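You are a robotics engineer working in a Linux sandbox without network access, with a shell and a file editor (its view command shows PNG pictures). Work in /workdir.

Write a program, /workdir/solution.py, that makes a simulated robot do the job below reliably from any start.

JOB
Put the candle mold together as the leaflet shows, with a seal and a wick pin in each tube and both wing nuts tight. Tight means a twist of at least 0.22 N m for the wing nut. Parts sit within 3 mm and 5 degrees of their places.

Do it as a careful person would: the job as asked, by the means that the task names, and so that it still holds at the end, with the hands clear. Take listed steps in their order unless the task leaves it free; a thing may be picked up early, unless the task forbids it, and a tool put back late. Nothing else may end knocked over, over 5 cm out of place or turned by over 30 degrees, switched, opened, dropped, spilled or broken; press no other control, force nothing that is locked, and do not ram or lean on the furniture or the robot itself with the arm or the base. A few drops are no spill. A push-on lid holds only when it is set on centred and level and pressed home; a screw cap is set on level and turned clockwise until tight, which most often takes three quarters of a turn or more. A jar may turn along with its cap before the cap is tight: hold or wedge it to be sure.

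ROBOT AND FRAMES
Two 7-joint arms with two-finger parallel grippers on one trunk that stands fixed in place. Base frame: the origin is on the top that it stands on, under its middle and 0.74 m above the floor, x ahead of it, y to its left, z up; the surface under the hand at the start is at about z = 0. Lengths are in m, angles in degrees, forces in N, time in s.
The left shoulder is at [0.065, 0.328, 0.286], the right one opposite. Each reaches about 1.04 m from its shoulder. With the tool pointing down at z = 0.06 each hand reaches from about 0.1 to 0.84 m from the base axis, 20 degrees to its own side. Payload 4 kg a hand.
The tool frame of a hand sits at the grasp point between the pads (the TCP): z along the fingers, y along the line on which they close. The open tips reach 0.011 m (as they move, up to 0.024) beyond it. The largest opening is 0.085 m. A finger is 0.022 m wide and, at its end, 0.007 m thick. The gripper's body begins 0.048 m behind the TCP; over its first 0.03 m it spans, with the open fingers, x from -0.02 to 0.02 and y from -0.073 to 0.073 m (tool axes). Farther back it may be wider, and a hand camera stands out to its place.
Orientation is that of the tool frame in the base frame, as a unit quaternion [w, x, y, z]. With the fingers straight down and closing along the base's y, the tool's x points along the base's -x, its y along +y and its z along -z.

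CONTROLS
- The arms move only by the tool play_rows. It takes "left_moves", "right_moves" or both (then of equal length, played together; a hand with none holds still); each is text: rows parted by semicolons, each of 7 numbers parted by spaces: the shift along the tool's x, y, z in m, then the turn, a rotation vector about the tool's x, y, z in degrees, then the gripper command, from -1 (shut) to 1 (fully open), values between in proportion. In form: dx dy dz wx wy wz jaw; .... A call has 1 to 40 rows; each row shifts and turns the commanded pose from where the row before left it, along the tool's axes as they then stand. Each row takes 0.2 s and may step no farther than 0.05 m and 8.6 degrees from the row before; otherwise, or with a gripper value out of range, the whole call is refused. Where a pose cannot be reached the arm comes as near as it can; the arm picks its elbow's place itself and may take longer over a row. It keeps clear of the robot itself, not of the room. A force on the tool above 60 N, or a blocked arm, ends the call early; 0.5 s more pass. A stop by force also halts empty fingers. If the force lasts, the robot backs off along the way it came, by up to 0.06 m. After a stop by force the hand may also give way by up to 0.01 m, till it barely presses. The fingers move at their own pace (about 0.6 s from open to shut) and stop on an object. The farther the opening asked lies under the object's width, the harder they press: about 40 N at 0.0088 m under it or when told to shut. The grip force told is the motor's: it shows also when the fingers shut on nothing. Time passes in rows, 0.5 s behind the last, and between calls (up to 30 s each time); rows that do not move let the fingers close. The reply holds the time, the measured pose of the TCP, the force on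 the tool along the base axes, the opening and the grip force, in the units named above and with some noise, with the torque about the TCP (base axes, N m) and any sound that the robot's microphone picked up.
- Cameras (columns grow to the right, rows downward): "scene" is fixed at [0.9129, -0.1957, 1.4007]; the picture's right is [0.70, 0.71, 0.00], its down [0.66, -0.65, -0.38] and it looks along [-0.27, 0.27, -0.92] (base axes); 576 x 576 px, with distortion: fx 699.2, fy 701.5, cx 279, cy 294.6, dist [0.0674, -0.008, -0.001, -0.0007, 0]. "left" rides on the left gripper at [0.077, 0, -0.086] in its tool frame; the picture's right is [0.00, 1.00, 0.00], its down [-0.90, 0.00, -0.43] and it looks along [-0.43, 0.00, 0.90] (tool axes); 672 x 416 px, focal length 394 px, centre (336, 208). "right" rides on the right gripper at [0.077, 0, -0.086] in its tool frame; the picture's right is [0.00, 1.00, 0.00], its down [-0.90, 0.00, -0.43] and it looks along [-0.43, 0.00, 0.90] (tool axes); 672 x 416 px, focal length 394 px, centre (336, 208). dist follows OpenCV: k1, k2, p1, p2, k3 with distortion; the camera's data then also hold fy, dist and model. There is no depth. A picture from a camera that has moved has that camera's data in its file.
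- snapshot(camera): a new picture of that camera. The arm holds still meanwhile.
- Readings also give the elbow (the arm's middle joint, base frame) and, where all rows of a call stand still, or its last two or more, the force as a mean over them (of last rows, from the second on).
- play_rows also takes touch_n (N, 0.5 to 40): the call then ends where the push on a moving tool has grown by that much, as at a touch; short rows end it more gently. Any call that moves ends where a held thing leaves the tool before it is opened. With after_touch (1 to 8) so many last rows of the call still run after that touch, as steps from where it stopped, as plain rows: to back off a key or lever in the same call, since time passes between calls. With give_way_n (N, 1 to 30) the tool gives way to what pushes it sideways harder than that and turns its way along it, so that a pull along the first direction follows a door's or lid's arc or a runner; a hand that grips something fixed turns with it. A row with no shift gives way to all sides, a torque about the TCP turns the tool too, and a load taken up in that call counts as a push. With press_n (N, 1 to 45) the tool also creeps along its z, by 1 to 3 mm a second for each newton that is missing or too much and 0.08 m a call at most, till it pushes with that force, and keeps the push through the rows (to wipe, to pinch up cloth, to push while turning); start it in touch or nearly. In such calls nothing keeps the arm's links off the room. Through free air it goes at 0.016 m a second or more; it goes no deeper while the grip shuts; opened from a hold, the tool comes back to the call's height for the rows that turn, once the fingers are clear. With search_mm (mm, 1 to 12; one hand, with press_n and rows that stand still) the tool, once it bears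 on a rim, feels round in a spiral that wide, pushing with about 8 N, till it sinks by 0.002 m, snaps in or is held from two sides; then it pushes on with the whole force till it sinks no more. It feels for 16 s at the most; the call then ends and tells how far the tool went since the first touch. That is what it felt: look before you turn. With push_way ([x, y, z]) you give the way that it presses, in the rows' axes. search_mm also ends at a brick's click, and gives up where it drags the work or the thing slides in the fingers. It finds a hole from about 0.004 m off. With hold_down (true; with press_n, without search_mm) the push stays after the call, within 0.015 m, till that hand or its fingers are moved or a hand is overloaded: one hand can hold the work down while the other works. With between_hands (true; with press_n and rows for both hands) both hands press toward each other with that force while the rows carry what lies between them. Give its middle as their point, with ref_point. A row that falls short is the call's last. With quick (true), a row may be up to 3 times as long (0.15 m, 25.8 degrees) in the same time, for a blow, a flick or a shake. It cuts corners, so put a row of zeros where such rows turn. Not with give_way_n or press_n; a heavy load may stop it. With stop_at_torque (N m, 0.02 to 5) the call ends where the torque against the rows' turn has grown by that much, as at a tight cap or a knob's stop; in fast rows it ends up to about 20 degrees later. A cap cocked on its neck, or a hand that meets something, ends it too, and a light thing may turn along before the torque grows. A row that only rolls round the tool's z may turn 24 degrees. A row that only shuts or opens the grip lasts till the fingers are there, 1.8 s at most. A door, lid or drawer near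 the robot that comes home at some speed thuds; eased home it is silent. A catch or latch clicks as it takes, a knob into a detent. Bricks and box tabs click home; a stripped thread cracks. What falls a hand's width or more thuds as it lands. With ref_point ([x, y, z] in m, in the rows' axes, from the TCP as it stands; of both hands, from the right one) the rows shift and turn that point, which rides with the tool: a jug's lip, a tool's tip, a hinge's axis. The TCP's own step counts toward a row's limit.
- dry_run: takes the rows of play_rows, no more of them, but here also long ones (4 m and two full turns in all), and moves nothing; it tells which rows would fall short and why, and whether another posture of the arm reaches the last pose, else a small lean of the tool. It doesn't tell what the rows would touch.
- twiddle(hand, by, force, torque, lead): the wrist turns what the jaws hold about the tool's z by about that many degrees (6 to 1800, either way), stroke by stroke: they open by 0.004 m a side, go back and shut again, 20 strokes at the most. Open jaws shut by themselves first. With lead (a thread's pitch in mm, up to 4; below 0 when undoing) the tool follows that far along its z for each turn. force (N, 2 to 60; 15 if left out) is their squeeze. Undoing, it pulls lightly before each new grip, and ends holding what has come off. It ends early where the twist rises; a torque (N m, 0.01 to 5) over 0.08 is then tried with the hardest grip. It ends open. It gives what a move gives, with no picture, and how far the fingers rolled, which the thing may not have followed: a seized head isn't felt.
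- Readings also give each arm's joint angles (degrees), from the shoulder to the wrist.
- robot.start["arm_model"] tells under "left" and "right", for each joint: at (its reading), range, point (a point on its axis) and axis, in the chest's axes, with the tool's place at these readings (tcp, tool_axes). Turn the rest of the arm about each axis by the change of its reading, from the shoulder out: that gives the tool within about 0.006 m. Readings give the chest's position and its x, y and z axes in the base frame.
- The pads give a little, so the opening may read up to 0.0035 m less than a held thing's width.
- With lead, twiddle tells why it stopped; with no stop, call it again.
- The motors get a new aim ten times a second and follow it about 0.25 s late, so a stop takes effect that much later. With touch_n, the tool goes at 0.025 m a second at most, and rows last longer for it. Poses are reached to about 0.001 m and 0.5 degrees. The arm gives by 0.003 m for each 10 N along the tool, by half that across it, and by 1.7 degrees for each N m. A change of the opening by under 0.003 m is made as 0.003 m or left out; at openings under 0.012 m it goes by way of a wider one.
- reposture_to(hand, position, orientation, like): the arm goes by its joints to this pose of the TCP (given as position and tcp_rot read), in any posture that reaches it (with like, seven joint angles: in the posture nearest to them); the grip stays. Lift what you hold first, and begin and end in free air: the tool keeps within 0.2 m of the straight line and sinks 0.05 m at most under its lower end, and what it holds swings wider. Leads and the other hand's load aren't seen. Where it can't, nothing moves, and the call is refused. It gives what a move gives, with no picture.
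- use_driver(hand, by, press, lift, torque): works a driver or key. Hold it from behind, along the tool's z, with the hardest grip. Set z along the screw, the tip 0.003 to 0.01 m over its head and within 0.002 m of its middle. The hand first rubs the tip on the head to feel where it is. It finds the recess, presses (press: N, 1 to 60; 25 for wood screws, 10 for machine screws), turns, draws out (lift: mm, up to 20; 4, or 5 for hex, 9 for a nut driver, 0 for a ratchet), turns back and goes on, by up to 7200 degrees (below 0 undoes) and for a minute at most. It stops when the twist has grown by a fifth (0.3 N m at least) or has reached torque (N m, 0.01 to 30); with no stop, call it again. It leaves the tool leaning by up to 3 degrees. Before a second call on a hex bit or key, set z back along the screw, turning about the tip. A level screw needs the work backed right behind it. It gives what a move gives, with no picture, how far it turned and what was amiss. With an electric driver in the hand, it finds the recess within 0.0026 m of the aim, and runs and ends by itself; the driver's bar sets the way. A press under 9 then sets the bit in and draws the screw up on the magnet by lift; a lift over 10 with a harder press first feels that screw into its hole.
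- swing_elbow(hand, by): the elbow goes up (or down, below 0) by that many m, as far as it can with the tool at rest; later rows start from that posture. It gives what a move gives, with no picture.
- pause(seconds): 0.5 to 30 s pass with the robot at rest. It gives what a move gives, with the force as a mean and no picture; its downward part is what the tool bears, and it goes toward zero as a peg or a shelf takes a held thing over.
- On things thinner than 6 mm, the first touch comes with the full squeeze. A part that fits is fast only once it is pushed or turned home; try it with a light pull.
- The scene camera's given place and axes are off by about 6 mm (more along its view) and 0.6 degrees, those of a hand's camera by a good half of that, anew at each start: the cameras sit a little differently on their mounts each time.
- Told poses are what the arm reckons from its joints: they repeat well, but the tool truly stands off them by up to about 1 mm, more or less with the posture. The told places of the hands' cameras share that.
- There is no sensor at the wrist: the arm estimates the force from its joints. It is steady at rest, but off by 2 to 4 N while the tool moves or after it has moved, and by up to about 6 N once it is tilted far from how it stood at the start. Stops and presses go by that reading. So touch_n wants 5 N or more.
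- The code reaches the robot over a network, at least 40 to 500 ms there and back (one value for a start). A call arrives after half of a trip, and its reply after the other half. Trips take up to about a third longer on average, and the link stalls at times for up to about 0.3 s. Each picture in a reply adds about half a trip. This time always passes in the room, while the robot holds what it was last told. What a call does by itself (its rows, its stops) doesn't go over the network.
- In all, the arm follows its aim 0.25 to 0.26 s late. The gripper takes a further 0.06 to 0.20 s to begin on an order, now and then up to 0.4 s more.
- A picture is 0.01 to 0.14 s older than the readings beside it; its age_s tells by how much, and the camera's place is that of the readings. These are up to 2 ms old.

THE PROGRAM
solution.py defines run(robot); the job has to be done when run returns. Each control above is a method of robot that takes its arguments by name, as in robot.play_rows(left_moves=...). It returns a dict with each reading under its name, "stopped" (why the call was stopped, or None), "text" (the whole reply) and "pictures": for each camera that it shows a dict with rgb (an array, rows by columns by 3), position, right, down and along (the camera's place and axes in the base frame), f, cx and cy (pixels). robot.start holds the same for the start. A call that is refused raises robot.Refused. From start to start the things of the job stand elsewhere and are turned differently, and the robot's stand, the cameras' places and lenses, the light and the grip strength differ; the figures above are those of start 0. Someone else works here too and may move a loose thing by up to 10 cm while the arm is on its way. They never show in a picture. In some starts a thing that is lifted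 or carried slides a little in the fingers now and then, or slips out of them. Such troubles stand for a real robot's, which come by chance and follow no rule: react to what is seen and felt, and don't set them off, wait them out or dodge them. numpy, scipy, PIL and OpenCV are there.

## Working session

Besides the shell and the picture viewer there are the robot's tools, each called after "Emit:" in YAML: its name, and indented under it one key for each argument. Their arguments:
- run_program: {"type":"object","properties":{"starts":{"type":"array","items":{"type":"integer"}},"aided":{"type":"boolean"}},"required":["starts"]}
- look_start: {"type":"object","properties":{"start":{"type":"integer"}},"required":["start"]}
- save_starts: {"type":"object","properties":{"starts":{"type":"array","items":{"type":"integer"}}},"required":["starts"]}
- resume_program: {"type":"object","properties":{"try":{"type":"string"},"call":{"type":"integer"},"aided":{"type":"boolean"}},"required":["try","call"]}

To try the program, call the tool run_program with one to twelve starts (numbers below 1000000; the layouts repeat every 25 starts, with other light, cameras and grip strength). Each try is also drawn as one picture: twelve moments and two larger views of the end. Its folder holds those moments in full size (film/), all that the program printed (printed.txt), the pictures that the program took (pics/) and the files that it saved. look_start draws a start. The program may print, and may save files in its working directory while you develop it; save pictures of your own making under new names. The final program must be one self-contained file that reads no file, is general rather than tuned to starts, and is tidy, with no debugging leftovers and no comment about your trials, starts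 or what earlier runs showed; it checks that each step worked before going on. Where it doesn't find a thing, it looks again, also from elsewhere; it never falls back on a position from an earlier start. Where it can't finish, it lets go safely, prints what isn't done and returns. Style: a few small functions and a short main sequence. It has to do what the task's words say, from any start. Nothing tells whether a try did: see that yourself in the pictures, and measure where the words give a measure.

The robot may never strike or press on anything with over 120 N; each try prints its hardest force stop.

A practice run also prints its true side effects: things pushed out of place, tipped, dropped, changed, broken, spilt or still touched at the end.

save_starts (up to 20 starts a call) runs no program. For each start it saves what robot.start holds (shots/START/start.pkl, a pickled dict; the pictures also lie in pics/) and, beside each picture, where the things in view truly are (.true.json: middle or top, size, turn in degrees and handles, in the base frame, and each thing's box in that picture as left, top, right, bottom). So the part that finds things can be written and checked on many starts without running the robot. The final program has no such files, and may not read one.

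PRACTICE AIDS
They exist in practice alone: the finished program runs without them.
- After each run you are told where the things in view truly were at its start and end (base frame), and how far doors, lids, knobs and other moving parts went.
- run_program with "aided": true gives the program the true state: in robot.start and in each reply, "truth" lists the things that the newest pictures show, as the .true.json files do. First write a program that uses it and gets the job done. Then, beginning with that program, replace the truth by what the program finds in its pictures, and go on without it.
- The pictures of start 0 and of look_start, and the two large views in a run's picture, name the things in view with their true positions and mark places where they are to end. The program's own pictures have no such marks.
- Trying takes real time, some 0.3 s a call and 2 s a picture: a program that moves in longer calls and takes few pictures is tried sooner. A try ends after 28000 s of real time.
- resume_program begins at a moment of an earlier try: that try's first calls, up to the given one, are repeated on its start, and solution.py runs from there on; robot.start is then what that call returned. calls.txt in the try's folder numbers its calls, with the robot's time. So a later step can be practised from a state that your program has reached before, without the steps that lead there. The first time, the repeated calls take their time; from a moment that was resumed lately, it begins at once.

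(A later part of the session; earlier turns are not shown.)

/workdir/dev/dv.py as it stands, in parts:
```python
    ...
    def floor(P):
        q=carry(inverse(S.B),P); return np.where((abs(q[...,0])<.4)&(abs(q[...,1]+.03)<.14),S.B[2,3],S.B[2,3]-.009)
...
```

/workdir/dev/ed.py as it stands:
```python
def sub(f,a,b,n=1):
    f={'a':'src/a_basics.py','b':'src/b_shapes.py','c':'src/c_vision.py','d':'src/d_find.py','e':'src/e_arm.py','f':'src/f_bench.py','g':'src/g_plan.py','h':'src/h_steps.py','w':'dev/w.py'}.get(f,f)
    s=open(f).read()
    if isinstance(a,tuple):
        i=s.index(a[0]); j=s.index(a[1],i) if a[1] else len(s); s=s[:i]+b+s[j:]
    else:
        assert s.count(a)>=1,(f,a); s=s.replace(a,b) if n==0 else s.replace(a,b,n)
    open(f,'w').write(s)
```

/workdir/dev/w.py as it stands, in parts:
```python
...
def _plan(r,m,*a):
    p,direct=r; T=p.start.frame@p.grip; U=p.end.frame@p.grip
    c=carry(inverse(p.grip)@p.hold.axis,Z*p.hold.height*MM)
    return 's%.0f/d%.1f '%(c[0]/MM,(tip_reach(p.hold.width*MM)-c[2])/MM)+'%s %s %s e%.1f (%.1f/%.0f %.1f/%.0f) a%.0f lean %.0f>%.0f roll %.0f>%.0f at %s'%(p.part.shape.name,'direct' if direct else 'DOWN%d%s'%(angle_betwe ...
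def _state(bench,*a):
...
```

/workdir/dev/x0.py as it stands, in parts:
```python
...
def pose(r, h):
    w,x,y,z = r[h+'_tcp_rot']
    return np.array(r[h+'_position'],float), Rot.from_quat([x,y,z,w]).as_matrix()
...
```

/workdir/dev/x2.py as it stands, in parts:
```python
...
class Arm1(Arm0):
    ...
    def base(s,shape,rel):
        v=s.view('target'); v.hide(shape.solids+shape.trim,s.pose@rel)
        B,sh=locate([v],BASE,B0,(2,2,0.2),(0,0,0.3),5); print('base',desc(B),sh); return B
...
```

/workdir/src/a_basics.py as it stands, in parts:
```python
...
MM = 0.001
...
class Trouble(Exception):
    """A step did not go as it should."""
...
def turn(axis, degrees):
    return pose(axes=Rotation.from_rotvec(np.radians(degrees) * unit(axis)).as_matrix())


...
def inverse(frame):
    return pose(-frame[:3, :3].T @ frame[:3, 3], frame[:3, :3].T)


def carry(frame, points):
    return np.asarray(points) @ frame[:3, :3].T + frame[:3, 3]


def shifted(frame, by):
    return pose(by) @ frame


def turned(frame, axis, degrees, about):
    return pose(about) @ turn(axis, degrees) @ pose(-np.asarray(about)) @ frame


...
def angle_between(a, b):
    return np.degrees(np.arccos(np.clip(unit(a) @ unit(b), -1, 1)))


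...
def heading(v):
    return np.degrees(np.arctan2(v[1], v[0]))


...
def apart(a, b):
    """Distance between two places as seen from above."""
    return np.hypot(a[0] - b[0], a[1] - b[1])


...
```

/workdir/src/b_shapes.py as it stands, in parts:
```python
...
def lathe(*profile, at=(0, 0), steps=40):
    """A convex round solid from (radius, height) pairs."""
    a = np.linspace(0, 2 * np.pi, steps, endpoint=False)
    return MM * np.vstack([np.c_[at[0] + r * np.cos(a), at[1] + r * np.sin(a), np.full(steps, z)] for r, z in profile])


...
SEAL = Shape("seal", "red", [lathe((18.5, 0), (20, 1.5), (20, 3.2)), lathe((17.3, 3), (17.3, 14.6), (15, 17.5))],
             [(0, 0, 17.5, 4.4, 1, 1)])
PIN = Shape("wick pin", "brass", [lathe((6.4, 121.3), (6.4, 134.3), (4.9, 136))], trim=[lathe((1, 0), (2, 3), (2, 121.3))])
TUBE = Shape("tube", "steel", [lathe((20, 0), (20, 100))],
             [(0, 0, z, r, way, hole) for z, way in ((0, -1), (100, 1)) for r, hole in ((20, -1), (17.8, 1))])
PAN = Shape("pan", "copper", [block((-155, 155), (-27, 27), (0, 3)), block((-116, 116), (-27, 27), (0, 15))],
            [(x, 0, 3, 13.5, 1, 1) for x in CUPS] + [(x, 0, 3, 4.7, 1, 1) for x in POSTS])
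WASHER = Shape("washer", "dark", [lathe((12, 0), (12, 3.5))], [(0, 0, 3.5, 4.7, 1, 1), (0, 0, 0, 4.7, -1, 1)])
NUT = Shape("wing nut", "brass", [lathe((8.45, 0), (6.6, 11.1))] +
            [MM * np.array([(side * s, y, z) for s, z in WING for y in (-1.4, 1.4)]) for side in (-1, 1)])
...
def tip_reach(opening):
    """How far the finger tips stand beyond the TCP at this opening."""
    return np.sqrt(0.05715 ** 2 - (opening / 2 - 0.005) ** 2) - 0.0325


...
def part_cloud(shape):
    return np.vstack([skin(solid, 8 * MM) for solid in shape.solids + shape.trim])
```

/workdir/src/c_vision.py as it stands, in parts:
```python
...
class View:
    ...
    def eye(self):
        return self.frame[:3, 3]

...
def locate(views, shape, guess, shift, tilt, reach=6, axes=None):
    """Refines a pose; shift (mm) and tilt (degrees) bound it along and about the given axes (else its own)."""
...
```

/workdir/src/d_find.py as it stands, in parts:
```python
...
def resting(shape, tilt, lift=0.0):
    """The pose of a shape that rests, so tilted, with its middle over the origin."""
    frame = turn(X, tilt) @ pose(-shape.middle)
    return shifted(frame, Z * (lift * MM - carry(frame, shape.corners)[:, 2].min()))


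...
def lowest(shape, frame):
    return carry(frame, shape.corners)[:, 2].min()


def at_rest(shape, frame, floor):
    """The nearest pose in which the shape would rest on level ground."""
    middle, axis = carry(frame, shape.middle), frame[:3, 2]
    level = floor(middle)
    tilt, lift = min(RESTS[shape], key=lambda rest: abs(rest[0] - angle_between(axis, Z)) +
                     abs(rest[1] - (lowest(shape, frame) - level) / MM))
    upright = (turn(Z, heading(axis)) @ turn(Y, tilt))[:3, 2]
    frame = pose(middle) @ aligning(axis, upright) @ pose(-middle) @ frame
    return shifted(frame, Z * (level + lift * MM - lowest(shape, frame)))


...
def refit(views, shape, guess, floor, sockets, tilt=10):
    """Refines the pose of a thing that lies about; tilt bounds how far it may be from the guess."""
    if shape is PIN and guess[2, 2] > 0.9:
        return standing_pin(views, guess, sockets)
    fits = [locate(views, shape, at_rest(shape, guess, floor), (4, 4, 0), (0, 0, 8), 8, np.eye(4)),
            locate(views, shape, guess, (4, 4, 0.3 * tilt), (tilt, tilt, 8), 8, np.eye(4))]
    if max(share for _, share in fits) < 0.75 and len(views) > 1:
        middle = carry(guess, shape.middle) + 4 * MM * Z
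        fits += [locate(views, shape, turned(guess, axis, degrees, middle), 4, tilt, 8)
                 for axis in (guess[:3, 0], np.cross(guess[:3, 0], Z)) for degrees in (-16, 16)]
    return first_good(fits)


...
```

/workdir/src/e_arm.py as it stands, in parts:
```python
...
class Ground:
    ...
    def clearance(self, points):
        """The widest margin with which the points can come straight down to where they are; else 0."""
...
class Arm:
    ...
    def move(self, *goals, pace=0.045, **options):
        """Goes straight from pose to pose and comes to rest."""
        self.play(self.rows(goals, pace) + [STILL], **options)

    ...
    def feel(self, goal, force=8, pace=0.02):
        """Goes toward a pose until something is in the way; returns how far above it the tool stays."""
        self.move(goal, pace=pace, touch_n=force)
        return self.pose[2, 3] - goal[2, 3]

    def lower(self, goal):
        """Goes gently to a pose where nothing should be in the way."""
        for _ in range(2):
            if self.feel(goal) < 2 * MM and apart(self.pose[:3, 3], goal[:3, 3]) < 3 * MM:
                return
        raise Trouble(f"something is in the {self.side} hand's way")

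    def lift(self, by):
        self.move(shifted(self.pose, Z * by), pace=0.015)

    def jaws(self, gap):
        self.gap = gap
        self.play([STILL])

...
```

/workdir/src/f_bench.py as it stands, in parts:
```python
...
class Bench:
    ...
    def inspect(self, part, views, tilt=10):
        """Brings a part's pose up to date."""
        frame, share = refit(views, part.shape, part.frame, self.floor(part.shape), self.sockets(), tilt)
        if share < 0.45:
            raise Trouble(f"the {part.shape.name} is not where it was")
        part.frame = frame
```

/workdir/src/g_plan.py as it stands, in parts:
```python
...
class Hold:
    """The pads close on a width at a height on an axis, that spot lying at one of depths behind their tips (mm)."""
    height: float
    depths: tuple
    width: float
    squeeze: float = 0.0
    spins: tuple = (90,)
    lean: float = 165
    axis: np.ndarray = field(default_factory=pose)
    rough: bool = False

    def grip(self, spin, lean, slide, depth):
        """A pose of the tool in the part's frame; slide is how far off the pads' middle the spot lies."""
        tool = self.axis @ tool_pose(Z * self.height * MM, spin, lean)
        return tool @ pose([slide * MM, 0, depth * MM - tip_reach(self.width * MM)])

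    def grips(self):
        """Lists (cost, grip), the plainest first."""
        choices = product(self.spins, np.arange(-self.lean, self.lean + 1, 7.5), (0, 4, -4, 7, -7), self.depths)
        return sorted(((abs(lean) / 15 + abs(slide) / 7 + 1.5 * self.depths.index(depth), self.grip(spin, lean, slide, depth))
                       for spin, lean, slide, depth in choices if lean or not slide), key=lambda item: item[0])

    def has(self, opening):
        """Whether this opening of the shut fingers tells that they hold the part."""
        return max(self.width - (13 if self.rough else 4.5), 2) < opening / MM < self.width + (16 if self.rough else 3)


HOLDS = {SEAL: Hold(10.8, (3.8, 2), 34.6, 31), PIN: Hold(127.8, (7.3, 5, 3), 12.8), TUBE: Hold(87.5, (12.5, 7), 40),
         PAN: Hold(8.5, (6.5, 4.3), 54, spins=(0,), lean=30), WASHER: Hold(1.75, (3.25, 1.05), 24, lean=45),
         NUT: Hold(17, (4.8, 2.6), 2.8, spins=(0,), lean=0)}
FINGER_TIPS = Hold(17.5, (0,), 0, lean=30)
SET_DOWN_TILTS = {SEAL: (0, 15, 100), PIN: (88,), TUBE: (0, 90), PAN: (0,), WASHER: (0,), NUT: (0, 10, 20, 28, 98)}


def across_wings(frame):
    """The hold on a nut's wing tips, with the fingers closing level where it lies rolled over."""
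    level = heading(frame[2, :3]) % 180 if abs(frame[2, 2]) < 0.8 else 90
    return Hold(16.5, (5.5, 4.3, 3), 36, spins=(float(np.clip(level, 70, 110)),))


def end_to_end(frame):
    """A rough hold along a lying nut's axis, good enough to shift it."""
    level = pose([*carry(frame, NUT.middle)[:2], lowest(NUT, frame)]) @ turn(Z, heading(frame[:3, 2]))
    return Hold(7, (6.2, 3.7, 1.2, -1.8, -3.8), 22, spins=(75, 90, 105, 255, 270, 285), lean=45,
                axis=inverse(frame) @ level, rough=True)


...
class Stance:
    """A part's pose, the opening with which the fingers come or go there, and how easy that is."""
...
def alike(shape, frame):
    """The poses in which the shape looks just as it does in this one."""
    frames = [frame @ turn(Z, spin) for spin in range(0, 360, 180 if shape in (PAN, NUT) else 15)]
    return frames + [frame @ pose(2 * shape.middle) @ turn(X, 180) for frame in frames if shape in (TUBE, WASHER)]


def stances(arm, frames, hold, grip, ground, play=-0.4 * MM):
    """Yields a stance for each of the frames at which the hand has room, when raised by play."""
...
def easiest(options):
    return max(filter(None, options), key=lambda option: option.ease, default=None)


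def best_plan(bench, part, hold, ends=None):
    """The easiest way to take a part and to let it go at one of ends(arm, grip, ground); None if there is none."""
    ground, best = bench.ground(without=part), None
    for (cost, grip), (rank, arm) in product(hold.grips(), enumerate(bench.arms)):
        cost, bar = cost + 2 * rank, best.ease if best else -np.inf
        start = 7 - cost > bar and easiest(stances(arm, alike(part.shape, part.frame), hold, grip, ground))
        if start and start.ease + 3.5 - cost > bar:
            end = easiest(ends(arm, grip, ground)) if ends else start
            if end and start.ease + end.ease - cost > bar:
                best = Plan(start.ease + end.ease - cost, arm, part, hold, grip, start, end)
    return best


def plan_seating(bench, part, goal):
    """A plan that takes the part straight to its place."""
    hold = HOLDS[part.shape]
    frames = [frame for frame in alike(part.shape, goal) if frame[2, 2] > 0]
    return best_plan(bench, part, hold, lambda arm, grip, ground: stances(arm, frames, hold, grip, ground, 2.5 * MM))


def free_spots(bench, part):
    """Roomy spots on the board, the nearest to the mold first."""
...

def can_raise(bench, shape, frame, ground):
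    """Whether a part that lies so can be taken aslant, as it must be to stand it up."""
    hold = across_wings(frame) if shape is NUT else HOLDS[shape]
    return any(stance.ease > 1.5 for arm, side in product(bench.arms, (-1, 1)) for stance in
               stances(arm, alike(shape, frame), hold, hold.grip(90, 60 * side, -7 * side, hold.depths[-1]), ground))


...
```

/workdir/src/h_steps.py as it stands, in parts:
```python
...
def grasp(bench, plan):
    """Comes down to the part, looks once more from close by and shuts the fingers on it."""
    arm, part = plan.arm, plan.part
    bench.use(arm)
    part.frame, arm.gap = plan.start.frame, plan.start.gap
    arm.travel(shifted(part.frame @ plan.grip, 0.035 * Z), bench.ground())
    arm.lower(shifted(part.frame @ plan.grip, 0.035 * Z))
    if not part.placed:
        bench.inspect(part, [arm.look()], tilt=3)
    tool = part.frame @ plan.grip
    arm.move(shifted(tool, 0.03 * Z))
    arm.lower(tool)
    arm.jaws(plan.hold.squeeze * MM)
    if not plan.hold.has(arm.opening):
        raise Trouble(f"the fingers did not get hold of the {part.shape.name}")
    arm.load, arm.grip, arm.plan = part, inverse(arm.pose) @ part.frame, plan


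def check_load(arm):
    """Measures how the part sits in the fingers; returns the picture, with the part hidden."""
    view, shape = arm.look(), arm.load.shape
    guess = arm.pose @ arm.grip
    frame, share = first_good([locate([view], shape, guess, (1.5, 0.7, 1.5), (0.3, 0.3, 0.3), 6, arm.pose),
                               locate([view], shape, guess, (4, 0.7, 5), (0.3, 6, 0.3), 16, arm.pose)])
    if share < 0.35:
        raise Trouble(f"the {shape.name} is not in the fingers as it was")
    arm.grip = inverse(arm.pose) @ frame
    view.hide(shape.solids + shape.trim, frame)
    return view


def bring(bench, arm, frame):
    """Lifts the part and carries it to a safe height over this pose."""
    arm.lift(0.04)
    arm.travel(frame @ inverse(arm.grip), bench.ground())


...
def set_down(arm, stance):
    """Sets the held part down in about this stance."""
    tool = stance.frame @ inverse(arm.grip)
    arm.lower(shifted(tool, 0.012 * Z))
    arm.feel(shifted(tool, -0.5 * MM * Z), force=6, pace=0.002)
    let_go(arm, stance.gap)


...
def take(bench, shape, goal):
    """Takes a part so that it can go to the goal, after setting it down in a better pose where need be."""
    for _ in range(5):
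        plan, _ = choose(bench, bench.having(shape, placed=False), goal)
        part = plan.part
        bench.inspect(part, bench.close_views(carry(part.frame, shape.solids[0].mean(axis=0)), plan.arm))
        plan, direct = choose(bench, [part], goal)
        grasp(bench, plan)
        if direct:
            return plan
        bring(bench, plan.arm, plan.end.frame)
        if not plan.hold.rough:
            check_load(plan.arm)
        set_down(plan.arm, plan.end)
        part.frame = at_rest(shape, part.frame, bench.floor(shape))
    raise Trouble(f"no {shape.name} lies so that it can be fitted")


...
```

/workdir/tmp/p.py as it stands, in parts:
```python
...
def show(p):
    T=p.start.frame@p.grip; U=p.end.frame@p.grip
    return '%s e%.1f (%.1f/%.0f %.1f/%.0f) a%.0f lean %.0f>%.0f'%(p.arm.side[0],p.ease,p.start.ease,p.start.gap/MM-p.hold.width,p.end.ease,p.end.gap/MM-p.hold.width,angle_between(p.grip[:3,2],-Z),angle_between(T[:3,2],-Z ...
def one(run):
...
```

View /workdir/tmp/o.png

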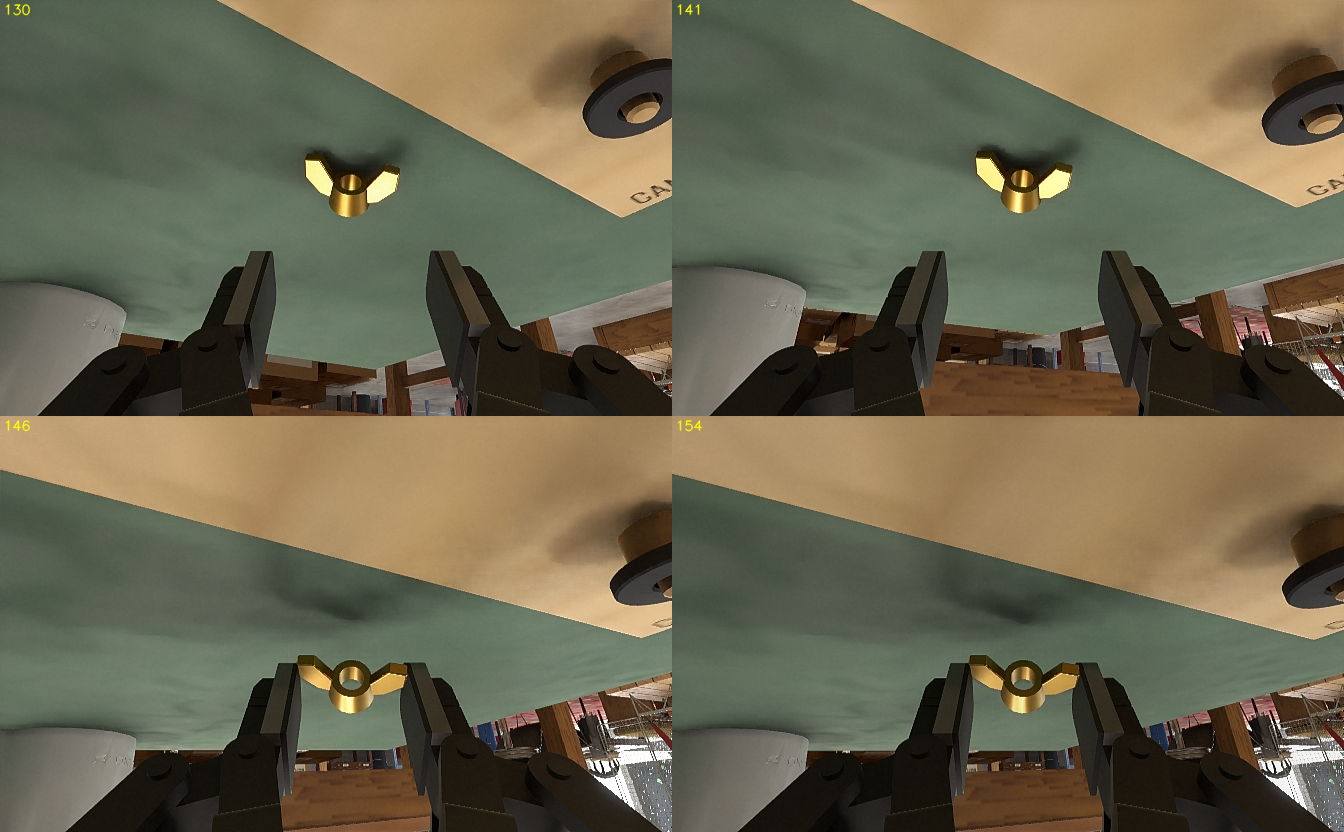

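```bash
cd /workdir && PYTHONPATH=dev python - <<'E'
from ed import sub
sub('d','''    fits = [locate(views, shape, at_rest(shape, guess, floor), (4, 4, 0), (0, 0, 8), 8, np.eye(4)),
''','''    roll = 10 * is_lying(guess)
    fits = [locate(views, shape, at_rest(shape, guess, floor), (4, 4, 0), (roll, 0, 8), 8, turn(Z, heading(guess[:3, 2]))),
''')
sub('d','''def at_rest(''','''def is_lying(frame):
    return abs(frame[2, 2]) < 0.7


def at_rest(''')
sub('f',"        if share < 0.45:\n            raise Trouble(f\"the {part","        if share < 0.35:\n            raise Trouble(f\"the {part")
sub('g','''    lean: float = 165
    axis: np.ndarray = field(default_factory=pose)
    rough: bool = False
''','''    lean: float = 165
    plain: float = 0
    axis: np.ndarray = field(default_factory=pose)
    low: bool = False
    rough: bool = False
''')
sub('g','''        return sorted(((abs(lean) / 15 + abs(slide) / 7 + 1.5 * self.depths.index(depth), self.grip(spin, lean, slide, depth))
                       for spin, lean, slide, depth in choices if lean or not slide), key=lambda item: item[0])''','''        return sorted(((abs(abs(lean) - self.plain) / 15 + abs(slide) / 7 + 1.5 * self.depths.index(depth),
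                        self.grip(spin, lean, slide, depth)) for spin, lean, slide, depth in choices), key=lambda item: item[0])''')
sub('g','''SET_DOWN_TILTS = {SEAL: (0, 15, 100), PIN: (88,), TUBE: (0, 90), PAN: (0,), WASHER: (0,), NUT: (0, 10, 20, 28, 98)}
''','''LYING = {SEAL: 100, PIN: 88, TUBE: 90, NUT: 98}
''')
sub('g','''    level = heading(frame[2, :3]) % 180 if abs(frame[2, 2]) < 0.8 else 90
    return Hold(16.5, (5.5, 4.3, 3), 36, spins=(float(np.clip(level, 70, 110)),))''','''    level = heading(frame[2, :3]) % 180 if is_lying(frame) else 90
    return Hold(16.5, (5.5, 4.3, 3, 1.7), 36, spins=(float(np.clip(level, 70, 110)),),
                plain=angle_between(frame[:3, 2], Z), low=True)''')
sub('g',"one of ends(arm, grip, ground)","one of ends(arm, grip, start)")
sub('g',"end = easiest(ends(arm, grip, ground)) if ends else start","end = easiest(ends(arm, grip, ground, start.frame)) if ends else start")
sub('g',"lambda arm, grip, ground: stances","lambda arm, grip, ground, _: stances")
sub('g',('def can_raise',None),'''def raised(shape, frame, tilt):
    """The pose of a lying part that has been tipped up to this tilt on the same spot."""
    up = turned(frame, np.cross(frame[:3, 2], Z), angle_between(frame[:3, 2], Z) - tilt, carry(frame, shape.middle))
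    return shifted(up, Z * (lowest(shape, frame) - lowest(shape, up)))


def plan_raising(bench, nut):
    """A plan that tips a nut up, where it lies on level ground, so far that it settles on its foot."""
    hold, below = across_wings(nut.frame), bench.floor(NUT)(nut.middle + lathe((16, 0), steps=8))
    if not is_lying(nut.frame) or abs(below - lowest(NUT, nut.frame)).max() > 2.5 * MM:
        return None
    return best_plan(bench, nut, hold, lambda arm, grip, ground, start: stances(
        arm, [raised(NUT, start, tilt) for tilt in (15, 30)], hold, grip, ground, 2.5 * MM))


def handy_poses(bench, part, hold, tilt):
    """Poses with this tilt on free spots; lying ones leave room to take the part aslant and raise it."""
    shape, ground, poses = part.shape, bench.ground(without=part), []
    grips = [hold.grip(90, 67.5 * side, -7 * side, 3) for side in (-1, 1)]
    for spot, degrees in product(free_spots(bench, part), range(0, 360, 30 if tilt else 360)):
        frame = pose(spot) @ turn(Z, degrees) @ resting(shape, tilt)
        if ground.clearance(carry(frame, part_cloud(shape)) + MM * Z) > 0.01:
            eases = [sum(stance.ease for stance in stances(arm, [twin, raised(shape, twin, 30)], hold, grip, ground))
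                     for arm, grip, twin in product(bench.arms, grips, (frame, frame @ turn(Z, 180))) if tilt]
            poses.append((max(eases, default=0) - 3 * apart(spot, bench.base[:3, 3]), frame))
    return [frame for _, frame in sorted(poses, key=lambda item: -item[0])[:24]]


def plan_shifting(bench, part, hold, poses):
    """A plan that sets the part down in one of these poses."""
    def ends(arm, grip, ground, _):
        for rank, frame in enumerate(poses):
            for stance in stances(arm, alike(part.shape, frame), hold, grip, ground, 1.5 * MM):
                yield Stance(stance.ease - rank / 12, stance.frame, stance.gap)
                if stance.ease > 3:
                    return

    return best_plan(bench, part, hold, ends)


def plan_preparing(bench, part):
    """A plan that stands the part up or, failing that, lays it where it is easier to take."""
    shape = part.shape
    hold = across_wings(part.frame) if shape is NUT else HOLDS[shape]
    if shape is NUT and part.frame[2, 2] < 0.9:
        plan = plan_raising(bench, part)
    else:
        plan = shape is not PIN and plan_shifting(bench, part, hold, handy_poses(bench, part, hold, 0))
    if plan or shape not in LYING:
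        return plan
    poses = handy_poses(bench, part, hold, LYING[shape])
    plan = plan_shifting(bench, part, hold, poses)
    return plan or shape is NUT and plan_shifting(bench, part, end_to_end(part.frame), poses)
''')
sub('h','''    arm.lower(tool)
    arm.jaws(plan.hold.squeeze * MM)''','''    arm.lower(tool)
    if plan.hold.low:
        stretch = tip_reach(plan.hold.width * MM) - tip_reach(arm.opening)
        arm.feel(shifted(tool, -Z * (stretch + 5 * MM)), force=6, pace=0.001)
        arm.lift(stretch)
    arm.jaws(plan.hold.squeeze * MM)''')
sub('h','''        bring(bench, plan.arm, plan.end.frame)
        if not plan.hold.rough:
            check_load(plan.arm)
''','''        if shape is NUT and apart(part.middle, carry(plan.end.frame, NUT.middle)) < 0.015:
            plan.arm.lift(0.015)
            plan.arm.move(shifted(plan.end.frame @ inverse(plan.arm.grip), 0.015 * Z))
        else:
            bring(bench, plan.arm, plan.end.frame)
''')
sub('h',"    arm.feel(shifted(tool, -0.5 * MM * Z), force=6, pace=0.002)","    arm.feel(shifted(tool, -MM * Z), force=6, pace=0.002)")
sub('tmp/p.py',"return '%s e%.1f","c=carry(inverse(p.grip)@p.hold.axis,Z*p.hold.height*MM)\n    return 's%.0f/d%.1f '%(c[0]/MM,(tip_reach(p.hold.width*MM)-c[2])/MM)+'%s e%.1f")
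E
time python tmp/p.py | grep -v -E "^  [a-z ]+( \| [lr]| \| NONE\(0\))+$"
```

```text
017_start0
  washer   | s-4/d3.2 l e4.0 (3.0/16 1.6/16) a0 lean 0>0 | s-7/d3.3 l e1.3 (1.7/16 1.5/16) a15 lean 15>15
  wing nut | DOWN98 l | DOWN98 s0/d3.0 l e2.8 (2.7/16 3.1/16) a112 lean 1>15 | DOWN29 s-7/d4.3 l e1.6 (3.0/16 2.7/16) a75 lean 23>45 | l | DOWN29 s-7/d3.0 l e-0.3 (2.9/16 2.8/16) a68 lean 31>38 | l
 16s
017_start2
  washer   | s0/d3.2 l e3.6 (2.0/16 1.6/16) a0 lean 0>0 | s-7/d3.3 l e0.6 (1.6/16 1.4/16) a22 lean 22>22
  wing nut | DOWN98 l | DOWN98R s-4/d3.7 l e3.2 (3.4/16 3.4/16) a96 lean 22>12 | DOWN29 s4/d4.3 l e3.2 (3.3/16 2.5/16) a90 lean 8>60 | l | DOWN29 s7/d4.3 l e1.3 (3.1/16 1.7/16) a82 lean 15>53 | l
 15s
017_start4
  seal     | l | l | l | s-4/d3.8 l e3.2 (3.3/16 2.9/16) a38 lean 25>38
  tube     | l | l | l | DOWN0 s-7/d12.5 l e0.6 (3.2/16 2.5/16) a60 lean 33>60 | l
  washer   | s0/d3.2 l e3.6 (2.0/16 1.6/16) a0 lean 0>0 | s-7/d3.3 l e0.6 (1.6/16 1.4/16) a22 lean 22>22
  wing nut | DOWN98R s-0/d-1.8 l e0.9 (3.3/16 3.1/16) a117 lean 15>24 | DOWN29 s-7/d4.3 l e1.7 (3.0/16 2.7/16) a75 lean 23>45 | l | DOWN98R s0/d-3.8 l e0.4 (3.4/16 3.0/16) a88 lean 0>24 | DOWN29 s7/d4.3 l e0.8 (3.0/16 1.8/16) a75 lean 23>45 | l
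 37s
017_start5
  seal     | l | l | l | s-4/d3.8 l e-0.3 (1.2/16 2.5/16) a52 lean 35>52
  tube     | l | l | s0/d12.5 l e4.3 (3.4/16 2.4/16) a22 lean 22>22 | s-7/d12.5 l e1.2 (2.7/16 2.1/16) a38 lean 54>38
  washer   | s4/d3.2 l e3.8 (2.7/16 1.6/16) a0 lean 0>0 | s0/d3.2 l e3.0 (1.9/16 1.6/16) a7 lean 7>7
  wing nut | DOWN98 s-0/d3.0 l e3.4 (3.3/16 3.3/16) a112 lean 2>15 | DOWN29 s7/d4.3 l e2.3 (3.2/16 2.6/16) a82 lean 16>53 | l | DOWN98 s-7/d3.0 r e-5.6 (1.1/16 2.2/16) a142 lean 45>44 | DOWN29 s-7/d4.3 r e0.3 (3.2/16 2.6/16) a82 lean 16>53 | l
 28s
017_start6
  tube     | l | l | l | s0/d12.5 l e1.1 (0.9/16 2.2/16) a30 lean 56>30
  washer   | s0/d3.2 l e3.6 (2.0/16 1.7/16) a0 lean 0>0 | s-7/d3.3 l e1.3 (1.7/16 1.6/16) a15 lean 15>15
  wing nut | DOWN98R l | DOWN98 s0/d3.0 l e3.7 (3.6/16 3.3/16) a112 lean 1>14 | DOWN29 s4/d4.3 l e3.2 (3.4/16 2.5/16) a90 lean 8>60 | l | DOWN29 s-7/d3.0 l e-0.2 (3.0/16 2.8/16) a68 lean 31>38 | l
 18s
017_start7
  tube     | l | l | l | s0/d12.5 l e3.7 (2.7/16 2.5/16) a22 lean 22>23
  washer   | s0/d3.2 l e3.5 (2.0/16 1.6/16) a0 lean 0>0 | s-7/d3.3 l e1.3 (1.7/16 1.6/16) a15 lean 15>15
  wing nut | DOWN98R s7/d3.7 l e2.6 (3.0/16 3.2/16) a90 lean 15>19 | DOWN98R s0/d3.7 l e3.1 (3.4/16 2.8/16) a94 lean 22>23 | DOWN29 s7/d3.0 l e-0.1 (3.0/16 2.9/16) a68 lean 31>38 | l | DOWN29 s-7/d3.0 l e-0.2 (2.9/16 2.8/16) a68 lean 31>38 | l
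 23s
017_start9
  seal     | l | l | l | s0/d3.8 r e4.7 (3.5/16 3.7/16) a7 lean 8>7
  washer   | s-4/d3.2 l e4.0 (2.8/16 1.8/16) a0 lean 0>0 | s-4/d3.2 r e2.1 (2.8/16 1.9/16) a0 lean 0>0
  wing nut | DOWN98 s4/d3.0 l e3.0 (3.7/16 2.9/16) a120 lean 1>22 | DOWN98 s0/d3.0 l e1.8 (1.7/16 3.3/16) a112 lean 2>15 | DOWN29 s7/d4.3 l e2.3 (3.2/16 2.6/16) a82 lean 16>53 | l | DOWN29 s-7/d3.0 l e-0.2 (3.0/16 2.9/16) a68 lean 31>38 | l
 19s
017_start10
  washer   | s0/d3.2 l e3.6 (2.0/16 1.6/16) a0 lean 0>0 | s0/d3.2 l e3.6 (2.0/16 1.7/16) a0 lean 0>0
  wing nut | DOWN98R l | DOWN29 s4/d4.3 l e3.0 (3.3/16 2.4/16) a90 lean 8>60 | l | DOWN98 s-7/d1.7 l e-0.1 (3.3/16 3.2/16) a98 lean 16>0 | DOWN29 s7/d4.3 l e1.8 (3.1/16 2.7/16) a75 lean 23>45 | l
 17s
017_start13
  washer   | s0/d3.2 l e3.5 (2.0/16 1.6/16) a0 lean 0>0 | s0/d3.2 l e2.9 (1.9/16 1.6/16) a7 lean 7>7
  wing nut | DOWN98 s0/d3.0 l e3.9 (3.6/16 3.3/16) a112 lean 0>15 | DOWN29 s-7/d4.3 l e1.6 (3.0/16 2.6/16) a75 lean 23>45 | l | DOWN29 s7/d3.0 l e-0.1 (3.0/16 2.9/16) a68 lean 31>38 | l
 12s
017_start15
  washer   | s4/d3.2 l e3.9 (2.8/16 1.6/16) a0 lean 0>0 | s0/d3.2 l e3.7 (2.0/16 1.7/16) a0 lean 0>0
  wing nut | DOWN98 l | DOWN98 s-7/d5.5 l e4.5 (2.8/16 3.3/16) a90 lean 9>8 | DOWN29 s7/d4.3 l e2.3 (3.2/16 2.6/16) a82 lean 16>53 | l | DOWN29 s-7/d3.0 l e-0.2 (3.0/16 2.9/16) a68 lean 31>38 | l
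 16s
017_start16
  seal     | l | l | l | s0/d3.8 r e3.6 (2.4/16 3.7/16) a7 lean 7>7
  tube     | l | l | l | s0/d12.5 r e4.8 (3.8/16 3.0/16) a0 lean 0>0
  washer   | s0/d3.2 l e3.7 (2.0/16 1.7/16) a0 lean 0>0 | s0/d3.2 r e2.3 (2.4/16 1.9/16) a0 lean 0>0
  wing nut | DOWN98 s4/d5.5 r e3.3 (2.8/16 3.2/16) a98 lean 2>1 | DOWN29 s4/d4.3 l e3.2 (3.4/16 2.5/16) a90 lean 8>60 | l | DOWN98 s0/d1.7 l e2.2 (3.7/16 3.0/16) a98 lean 0>11 | DOWN29 s4/d4.3 l e3.2 (3.4/16 2.5/16) a90 lean 8>60 | l
 22s
017_start23
  seal     | l | l | l | s-4/d3.8 l e3.3 (3.5/16 2.9/16) a38 lean 11>38
  pan      | s0/d6.5 r e4.5 (2.7/16 3.8/16) a0 lean 17>0
  washer   | s0/d3.2 l e3.6 (2.0/16 1.6/16) a0 lean 0>0 | s-0/d1.0 l e0.7 (1.7/16 1.5/16) a15 lean 15>15
  wing nut | DOWN98R s-0/d-3.8 l e0.7 (3.5/16 3.2/16) a93 lean 0>18 | DOWN29 s7/d4.3 l e1.6 (3.0/16 2.6/16) a75 lean 23>45 | l | NONE(1)
 18s
real	2m19.674s
user	3m58.595s
sys	0m1.250s
```

```bash
cd /workdir && ls && wc -l src/*.py && cat src/a_basics.py src/b_shapes.py
```

```text
bak
dev
pics
runs
shots
solution.py
src
start0
tmp
   91 src/a_basics.py
  114 src/b_shapes.py
  206 src/c_vision.py
  162 src/d_find.py
  250 src/e_arm.py
  147 src/f_bench.py
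  181 src/g_plan.py
  335 src/h_steps.py
 1486 total
"""Puts the candle mold together: seals, wick pins, tubes, pan, washers, wing nuts."""
from contextlib import suppress
from dataclasses import dataclass, field
from functools import lru_cache, partial
from itertools import product

import cv2
import numpy as np
from scipy.spatial import ConvexHull
from scipy.spatial.transform import Rotation

MM = 0.001
X, Y, Z = np.eye(3)


class Trouble(Exception):
    """A step did not go as it should."""


# ---------------------------------------------------------------- poses (4 x 4, base frame)

def unit(v):
    return v / max(np.linalg.norm(v), 1e-12)


def pose(place=(0, 0, 0), axes=np.eye(3)):
    result = np.eye(4)
    result[:3, :3], result[:3, 3] = axes, place
    return result


def turn(axis, degrees):
    return pose(axes=Rotation.from_rotvec(np.radians(degrees) * unit(axis)).as_matrix())


def nudge(step):
    """The pose given by a shift (m) and a rotation vector (radians)."""
    return pose(step[:3], cv2.Rodrigues(np.asarray(step[3:6], float))[0])


def inverse(frame):
    return pose(-frame[:3, :3].T @ frame[:3, 3], frame[:3, :3].T)


def carry(frame, points):
    return np.asarray(points) @ frame[:3, :3].T + frame[:3, 3]


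def shifted(frame, by):
    return pose(by) @ frame


def turned(frame, axis, degrees, about):
    return pose(about) @ turn(axis, degrees) @ pose(-np.asarray(about)) @ frame


def rotation_between(a, b):
    """The rotation vector (degrees, in a's axes) that takes a's axes to b's."""
    return Rotation.from_matrix(a[:3, :3].T @ b[:3, :3]).as_rotvec(degrees=True)


def angle_between(a, b):
    return np.degrees(np.arccos(np.clip(unit(a) @ unit(b), -1, 1)))


def aligning(a, b):
    """The shortest rotation that takes direction a to direction b."""
    axis = np.cross(a, b)
    return turn(axis if np.linalg.norm(axis) > 1e-9 else np.cross(a, [0.6, 0.8, 0.1]), angle_between(a, b))


def heading(v):
    return np.degrees(np.arctan2(v[1], v[0]))


def wrapped(degrees):
    return (degrees + 180) % 360 - 180


def apart(a, b):
    """Distance between two places as seen from above."""
    return np.hypot(a[0] - b[0], a[1] - b[1])


def tool_pose(place, camera_side, lean=0.0):
    """Fingers down, the camera toward the given heading, the fingers leant toward the camera."""
    return pose(place) @ turn(Z, camera_side) @ turn(X, 180) @ turn(Y, lean)


def quaternion(frame):
    return np.roll(Rotation.from_matrix(frame[:3, :3]).as_quat(), 1).tolist()


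# ---------------------------------------------------------------- the kit and the gripper (mm)

def lathe(*profile, at=(0, 0), steps=40):
    """A convex round solid from (radius, height) pairs."""
    a = np.linspace(0, 2 * np.pi, steps, endpoint=False)
    return MM * np.vstack([np.c_[at[0] + r * np.cos(a), at[1] + r * np.sin(a), np.full(steps, z)] for r, z in profile])


def block(xs, ys, zs):
    return MM * np.array([(x, y, z) for x in xs for y in ys for z in zs], float)


@dataclass(eq=False)
class Shape:
    """Convex solids and sharp circles (x, y, z, radius, facing, +1 for a hole); z is up when in place."""
    name: str
    colour: str
    solids: list
    circles: list = field(default_factory=list)
    trim: list = field(default_factory=list)

    def __post_init__(self):
        self.corners = np.vstack(self.solids + self.trim)
        self.height = self.corners[:, 2].max()
        self.middle = Z * self.height / 2


CUPS = (-87, -29, 29, 87)
POSTS = (-138, 138)
WING = ((7.0, 2.6), (11.7, 4.2), (18.0, 12.1), (18.0, 20.8), (12.1, 21.8), (6.5, 11.2))

BASE = Shape("base", "dark", [block((-154.6, 154.6), (-42.3, 42.3), (0.5, 12))],
             [(x, 0, z, r, 1, hole) for x in CUPS for z, r, hole in ((18.7, 24.4, -1), (16.5, 20.8, 1))])
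STUD = Shape("stud", "steel", [lathe((3.9, 3), (3.9, 16.5), (3, 17.5))])
SEAL = Shape("seal", "red", [lathe((18.5, 0), (20, 1.5), (20, 3.2)), lathe((17.3, 3), (17.3, 14.6), (15, 17.5))],
             [(0, 0, 17.5, 4.4, 1, 1)])
PIN = Shape("wick pin", "brass", [lathe((6.4, 121.3), (6.4, 134.3), (4.9, 136))], trim=[lathe((1, 0), (2, 3), (2, 121.3))])
TUBE = Shape("tube", "steel", [lathe((20, 0), (20, 100))],
             [(0, 0, z, r, way, hole) for z, way in ((0, -1), (100, 1)) for r, hole in ((20, -1), (17.8, 1))])
PAN = Shape("pan", "copper", [block((-155, 155), (-27, 27), (0, 3)), block((-116, 116), (-27, 27), (0, 15))],
            [(x, 0, 3, 13.5, 1, 1) for x in CUPS] + [(x, 0, 3, 4.7, 1, 1) for x in POSTS])
WASHER = Shape("washer", "dark", [lathe((12, 0), (12, 3.5))], [(0, 0, 3.5, 4.7, 1, 1), (0, 0, 0, 4.7, -1, 1)])
NUT = Shape("wing nut", "brass", [lathe((8.45, 0), (6.6, 11.1))] +
            [MM * np.array([(side * s, y, z) for s, z in WING for y in (-1.4, 1.4)]) for side in (-1, 1)])

KIT = {SEAL: 4, PIN: 4, TUBE: 4, PAN: 1, WASHER: 2, NUT: 2}
HOLDERS = block((-295, -215, 215, 295), (-55,), (0,))
PLACES = {SEAL: block(CUPS, (0,), (14,)), PIN: block(CUPS, (0,), (14,)), TUBE: block(CUPS, (0,), (17.2,)),
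          PAN: block((0,), (0,), (117.4,)), WASHER: block(POSTS, (0,), (121,)), NUT: block(POSTS, (0,), (124.8,))}

BOARD = block((-400, 400), (-170, 110), (-9, 0))
FITTINGS = ([block((-112, 112), (-25, 25), (12, 19))] +
            [lathe((8.5, 12), (8.5, 116), at=(x, 0)) for x in POSTS] +
            [lathe((4, 116), (4, 134), at=(x, 0)) for x in POSTS] +
            [lathe((10.5, 0), (10.5, 30), at=foot[:2] / MM) for foot in HOLDERS] +
            [block((x - 4, x + 4), (-150, -80), (0, 9)) for x in (-115, 115)] +
            [lathe((4, 0), (4, 22), at=(x, -90)) for x in (-360, 360)])
STOOLS = block((-900, 900), (290, 700), (-9, 190))
LEAFLET = [block((-218, 218), (-103 + 17 * k, 50), (0, 34 + 34 * k)) for k in range(8)]
MAST = lathe((60, 0), (60, 1000), at=(-10, 0))

HAND = [block((-20, 20), (-40, 40), (-100, -47)),
        block((-58, -35), (-18, 18), (-120, -81)),
        block((35, 98), (-14, 14), (-118, -82)),
        block((30, 72), (-46, 46), (-170, -138)),
        lathe((39, -100), (47, -130), (47, -250), steps=12),
        lathe((72, -255), (72, -360), steps=12)]


def tip_reach(opening):
    """How far the finger tips stand beyond the TCP at this opening."""
    return np.sqrt(0.05715 ** 2 - (opening / 2 - 0.005) ** 2) - 0.0325


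def finger_solids(opening):
    """The fingers and their links in the tool frame."""
    g, tip = opening / 2 / MM, tip_reach(opening) / MM
    elbow_y, elbow_z = 61 + 0.22 * g, -62 - 0.6 * g
    solids = []
    for s in (-1, 1):
        solids += [block((-11, 11), (s * g, s * (g + 7.5)), (tip - 38, tip)),
                   block((-11, 11), (s * (g + 7), s * (g + 14)), (tip - 45, tip - 6)),
                   np.vstack([block((-14, 14), (s * (g + 2), s * (g + 16)), (tip - 38,)),
                              block((-14, 14), (s * (g + 2), s * (g + 32)), (tip - 44, tip - 52))]),
                   np.vstack([block((-14, 14), (s * (g + 20), s * (g + 32)), (tip - 46,)),
                              block((-14, 14), (s * (elbow_y - 14), s * elbow_y), (elbow_z,))]),
                   np.vstack([block((-19, 19), (s * (g + 2), s * (g + 14)), (tip - 42,)),
                              block((-19, 19), (s * 7, s * 19), (-73,))])]
    return solids


def skin(solid, spacing):
    """Points all over a convex solid."""
    points = [solid]
    for a, b, c in solid[ConvexHull(solid).simplices]:
        count = int(max(map(np.linalg.norm, (a - b, b - c, c - a))) / spacing * 1.5) + 1
        i, j = np.tril_indices(count + 1)
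        points.append(a + np.outer(i - j, b - a) / count + np.outer(j, c - a) / count)
    points = np.vstack(points)
    return np.vstack([solid, points[np.unique(np.round(points / spacing), axis=0, return_index=True)[1]]])


@lru_cache
def hand_cloud(*openings):
    """Points all over the hand at these openings, in the tool frame."""
    return np.vstack([skin(solid, 5 * MM) for opening in openings for solid in finger_solids(opening)] +
                     [skin(solid, 10 * MM) for solid in HAND[:3]] + [skin(solid, 20 * MM) for solid in HAND[3:]])


@lru_cache
def part_cloud(shape):
    return np.vstack([skin(solid, 8 * MM) for solid in shape.solids + shape.trim])
```

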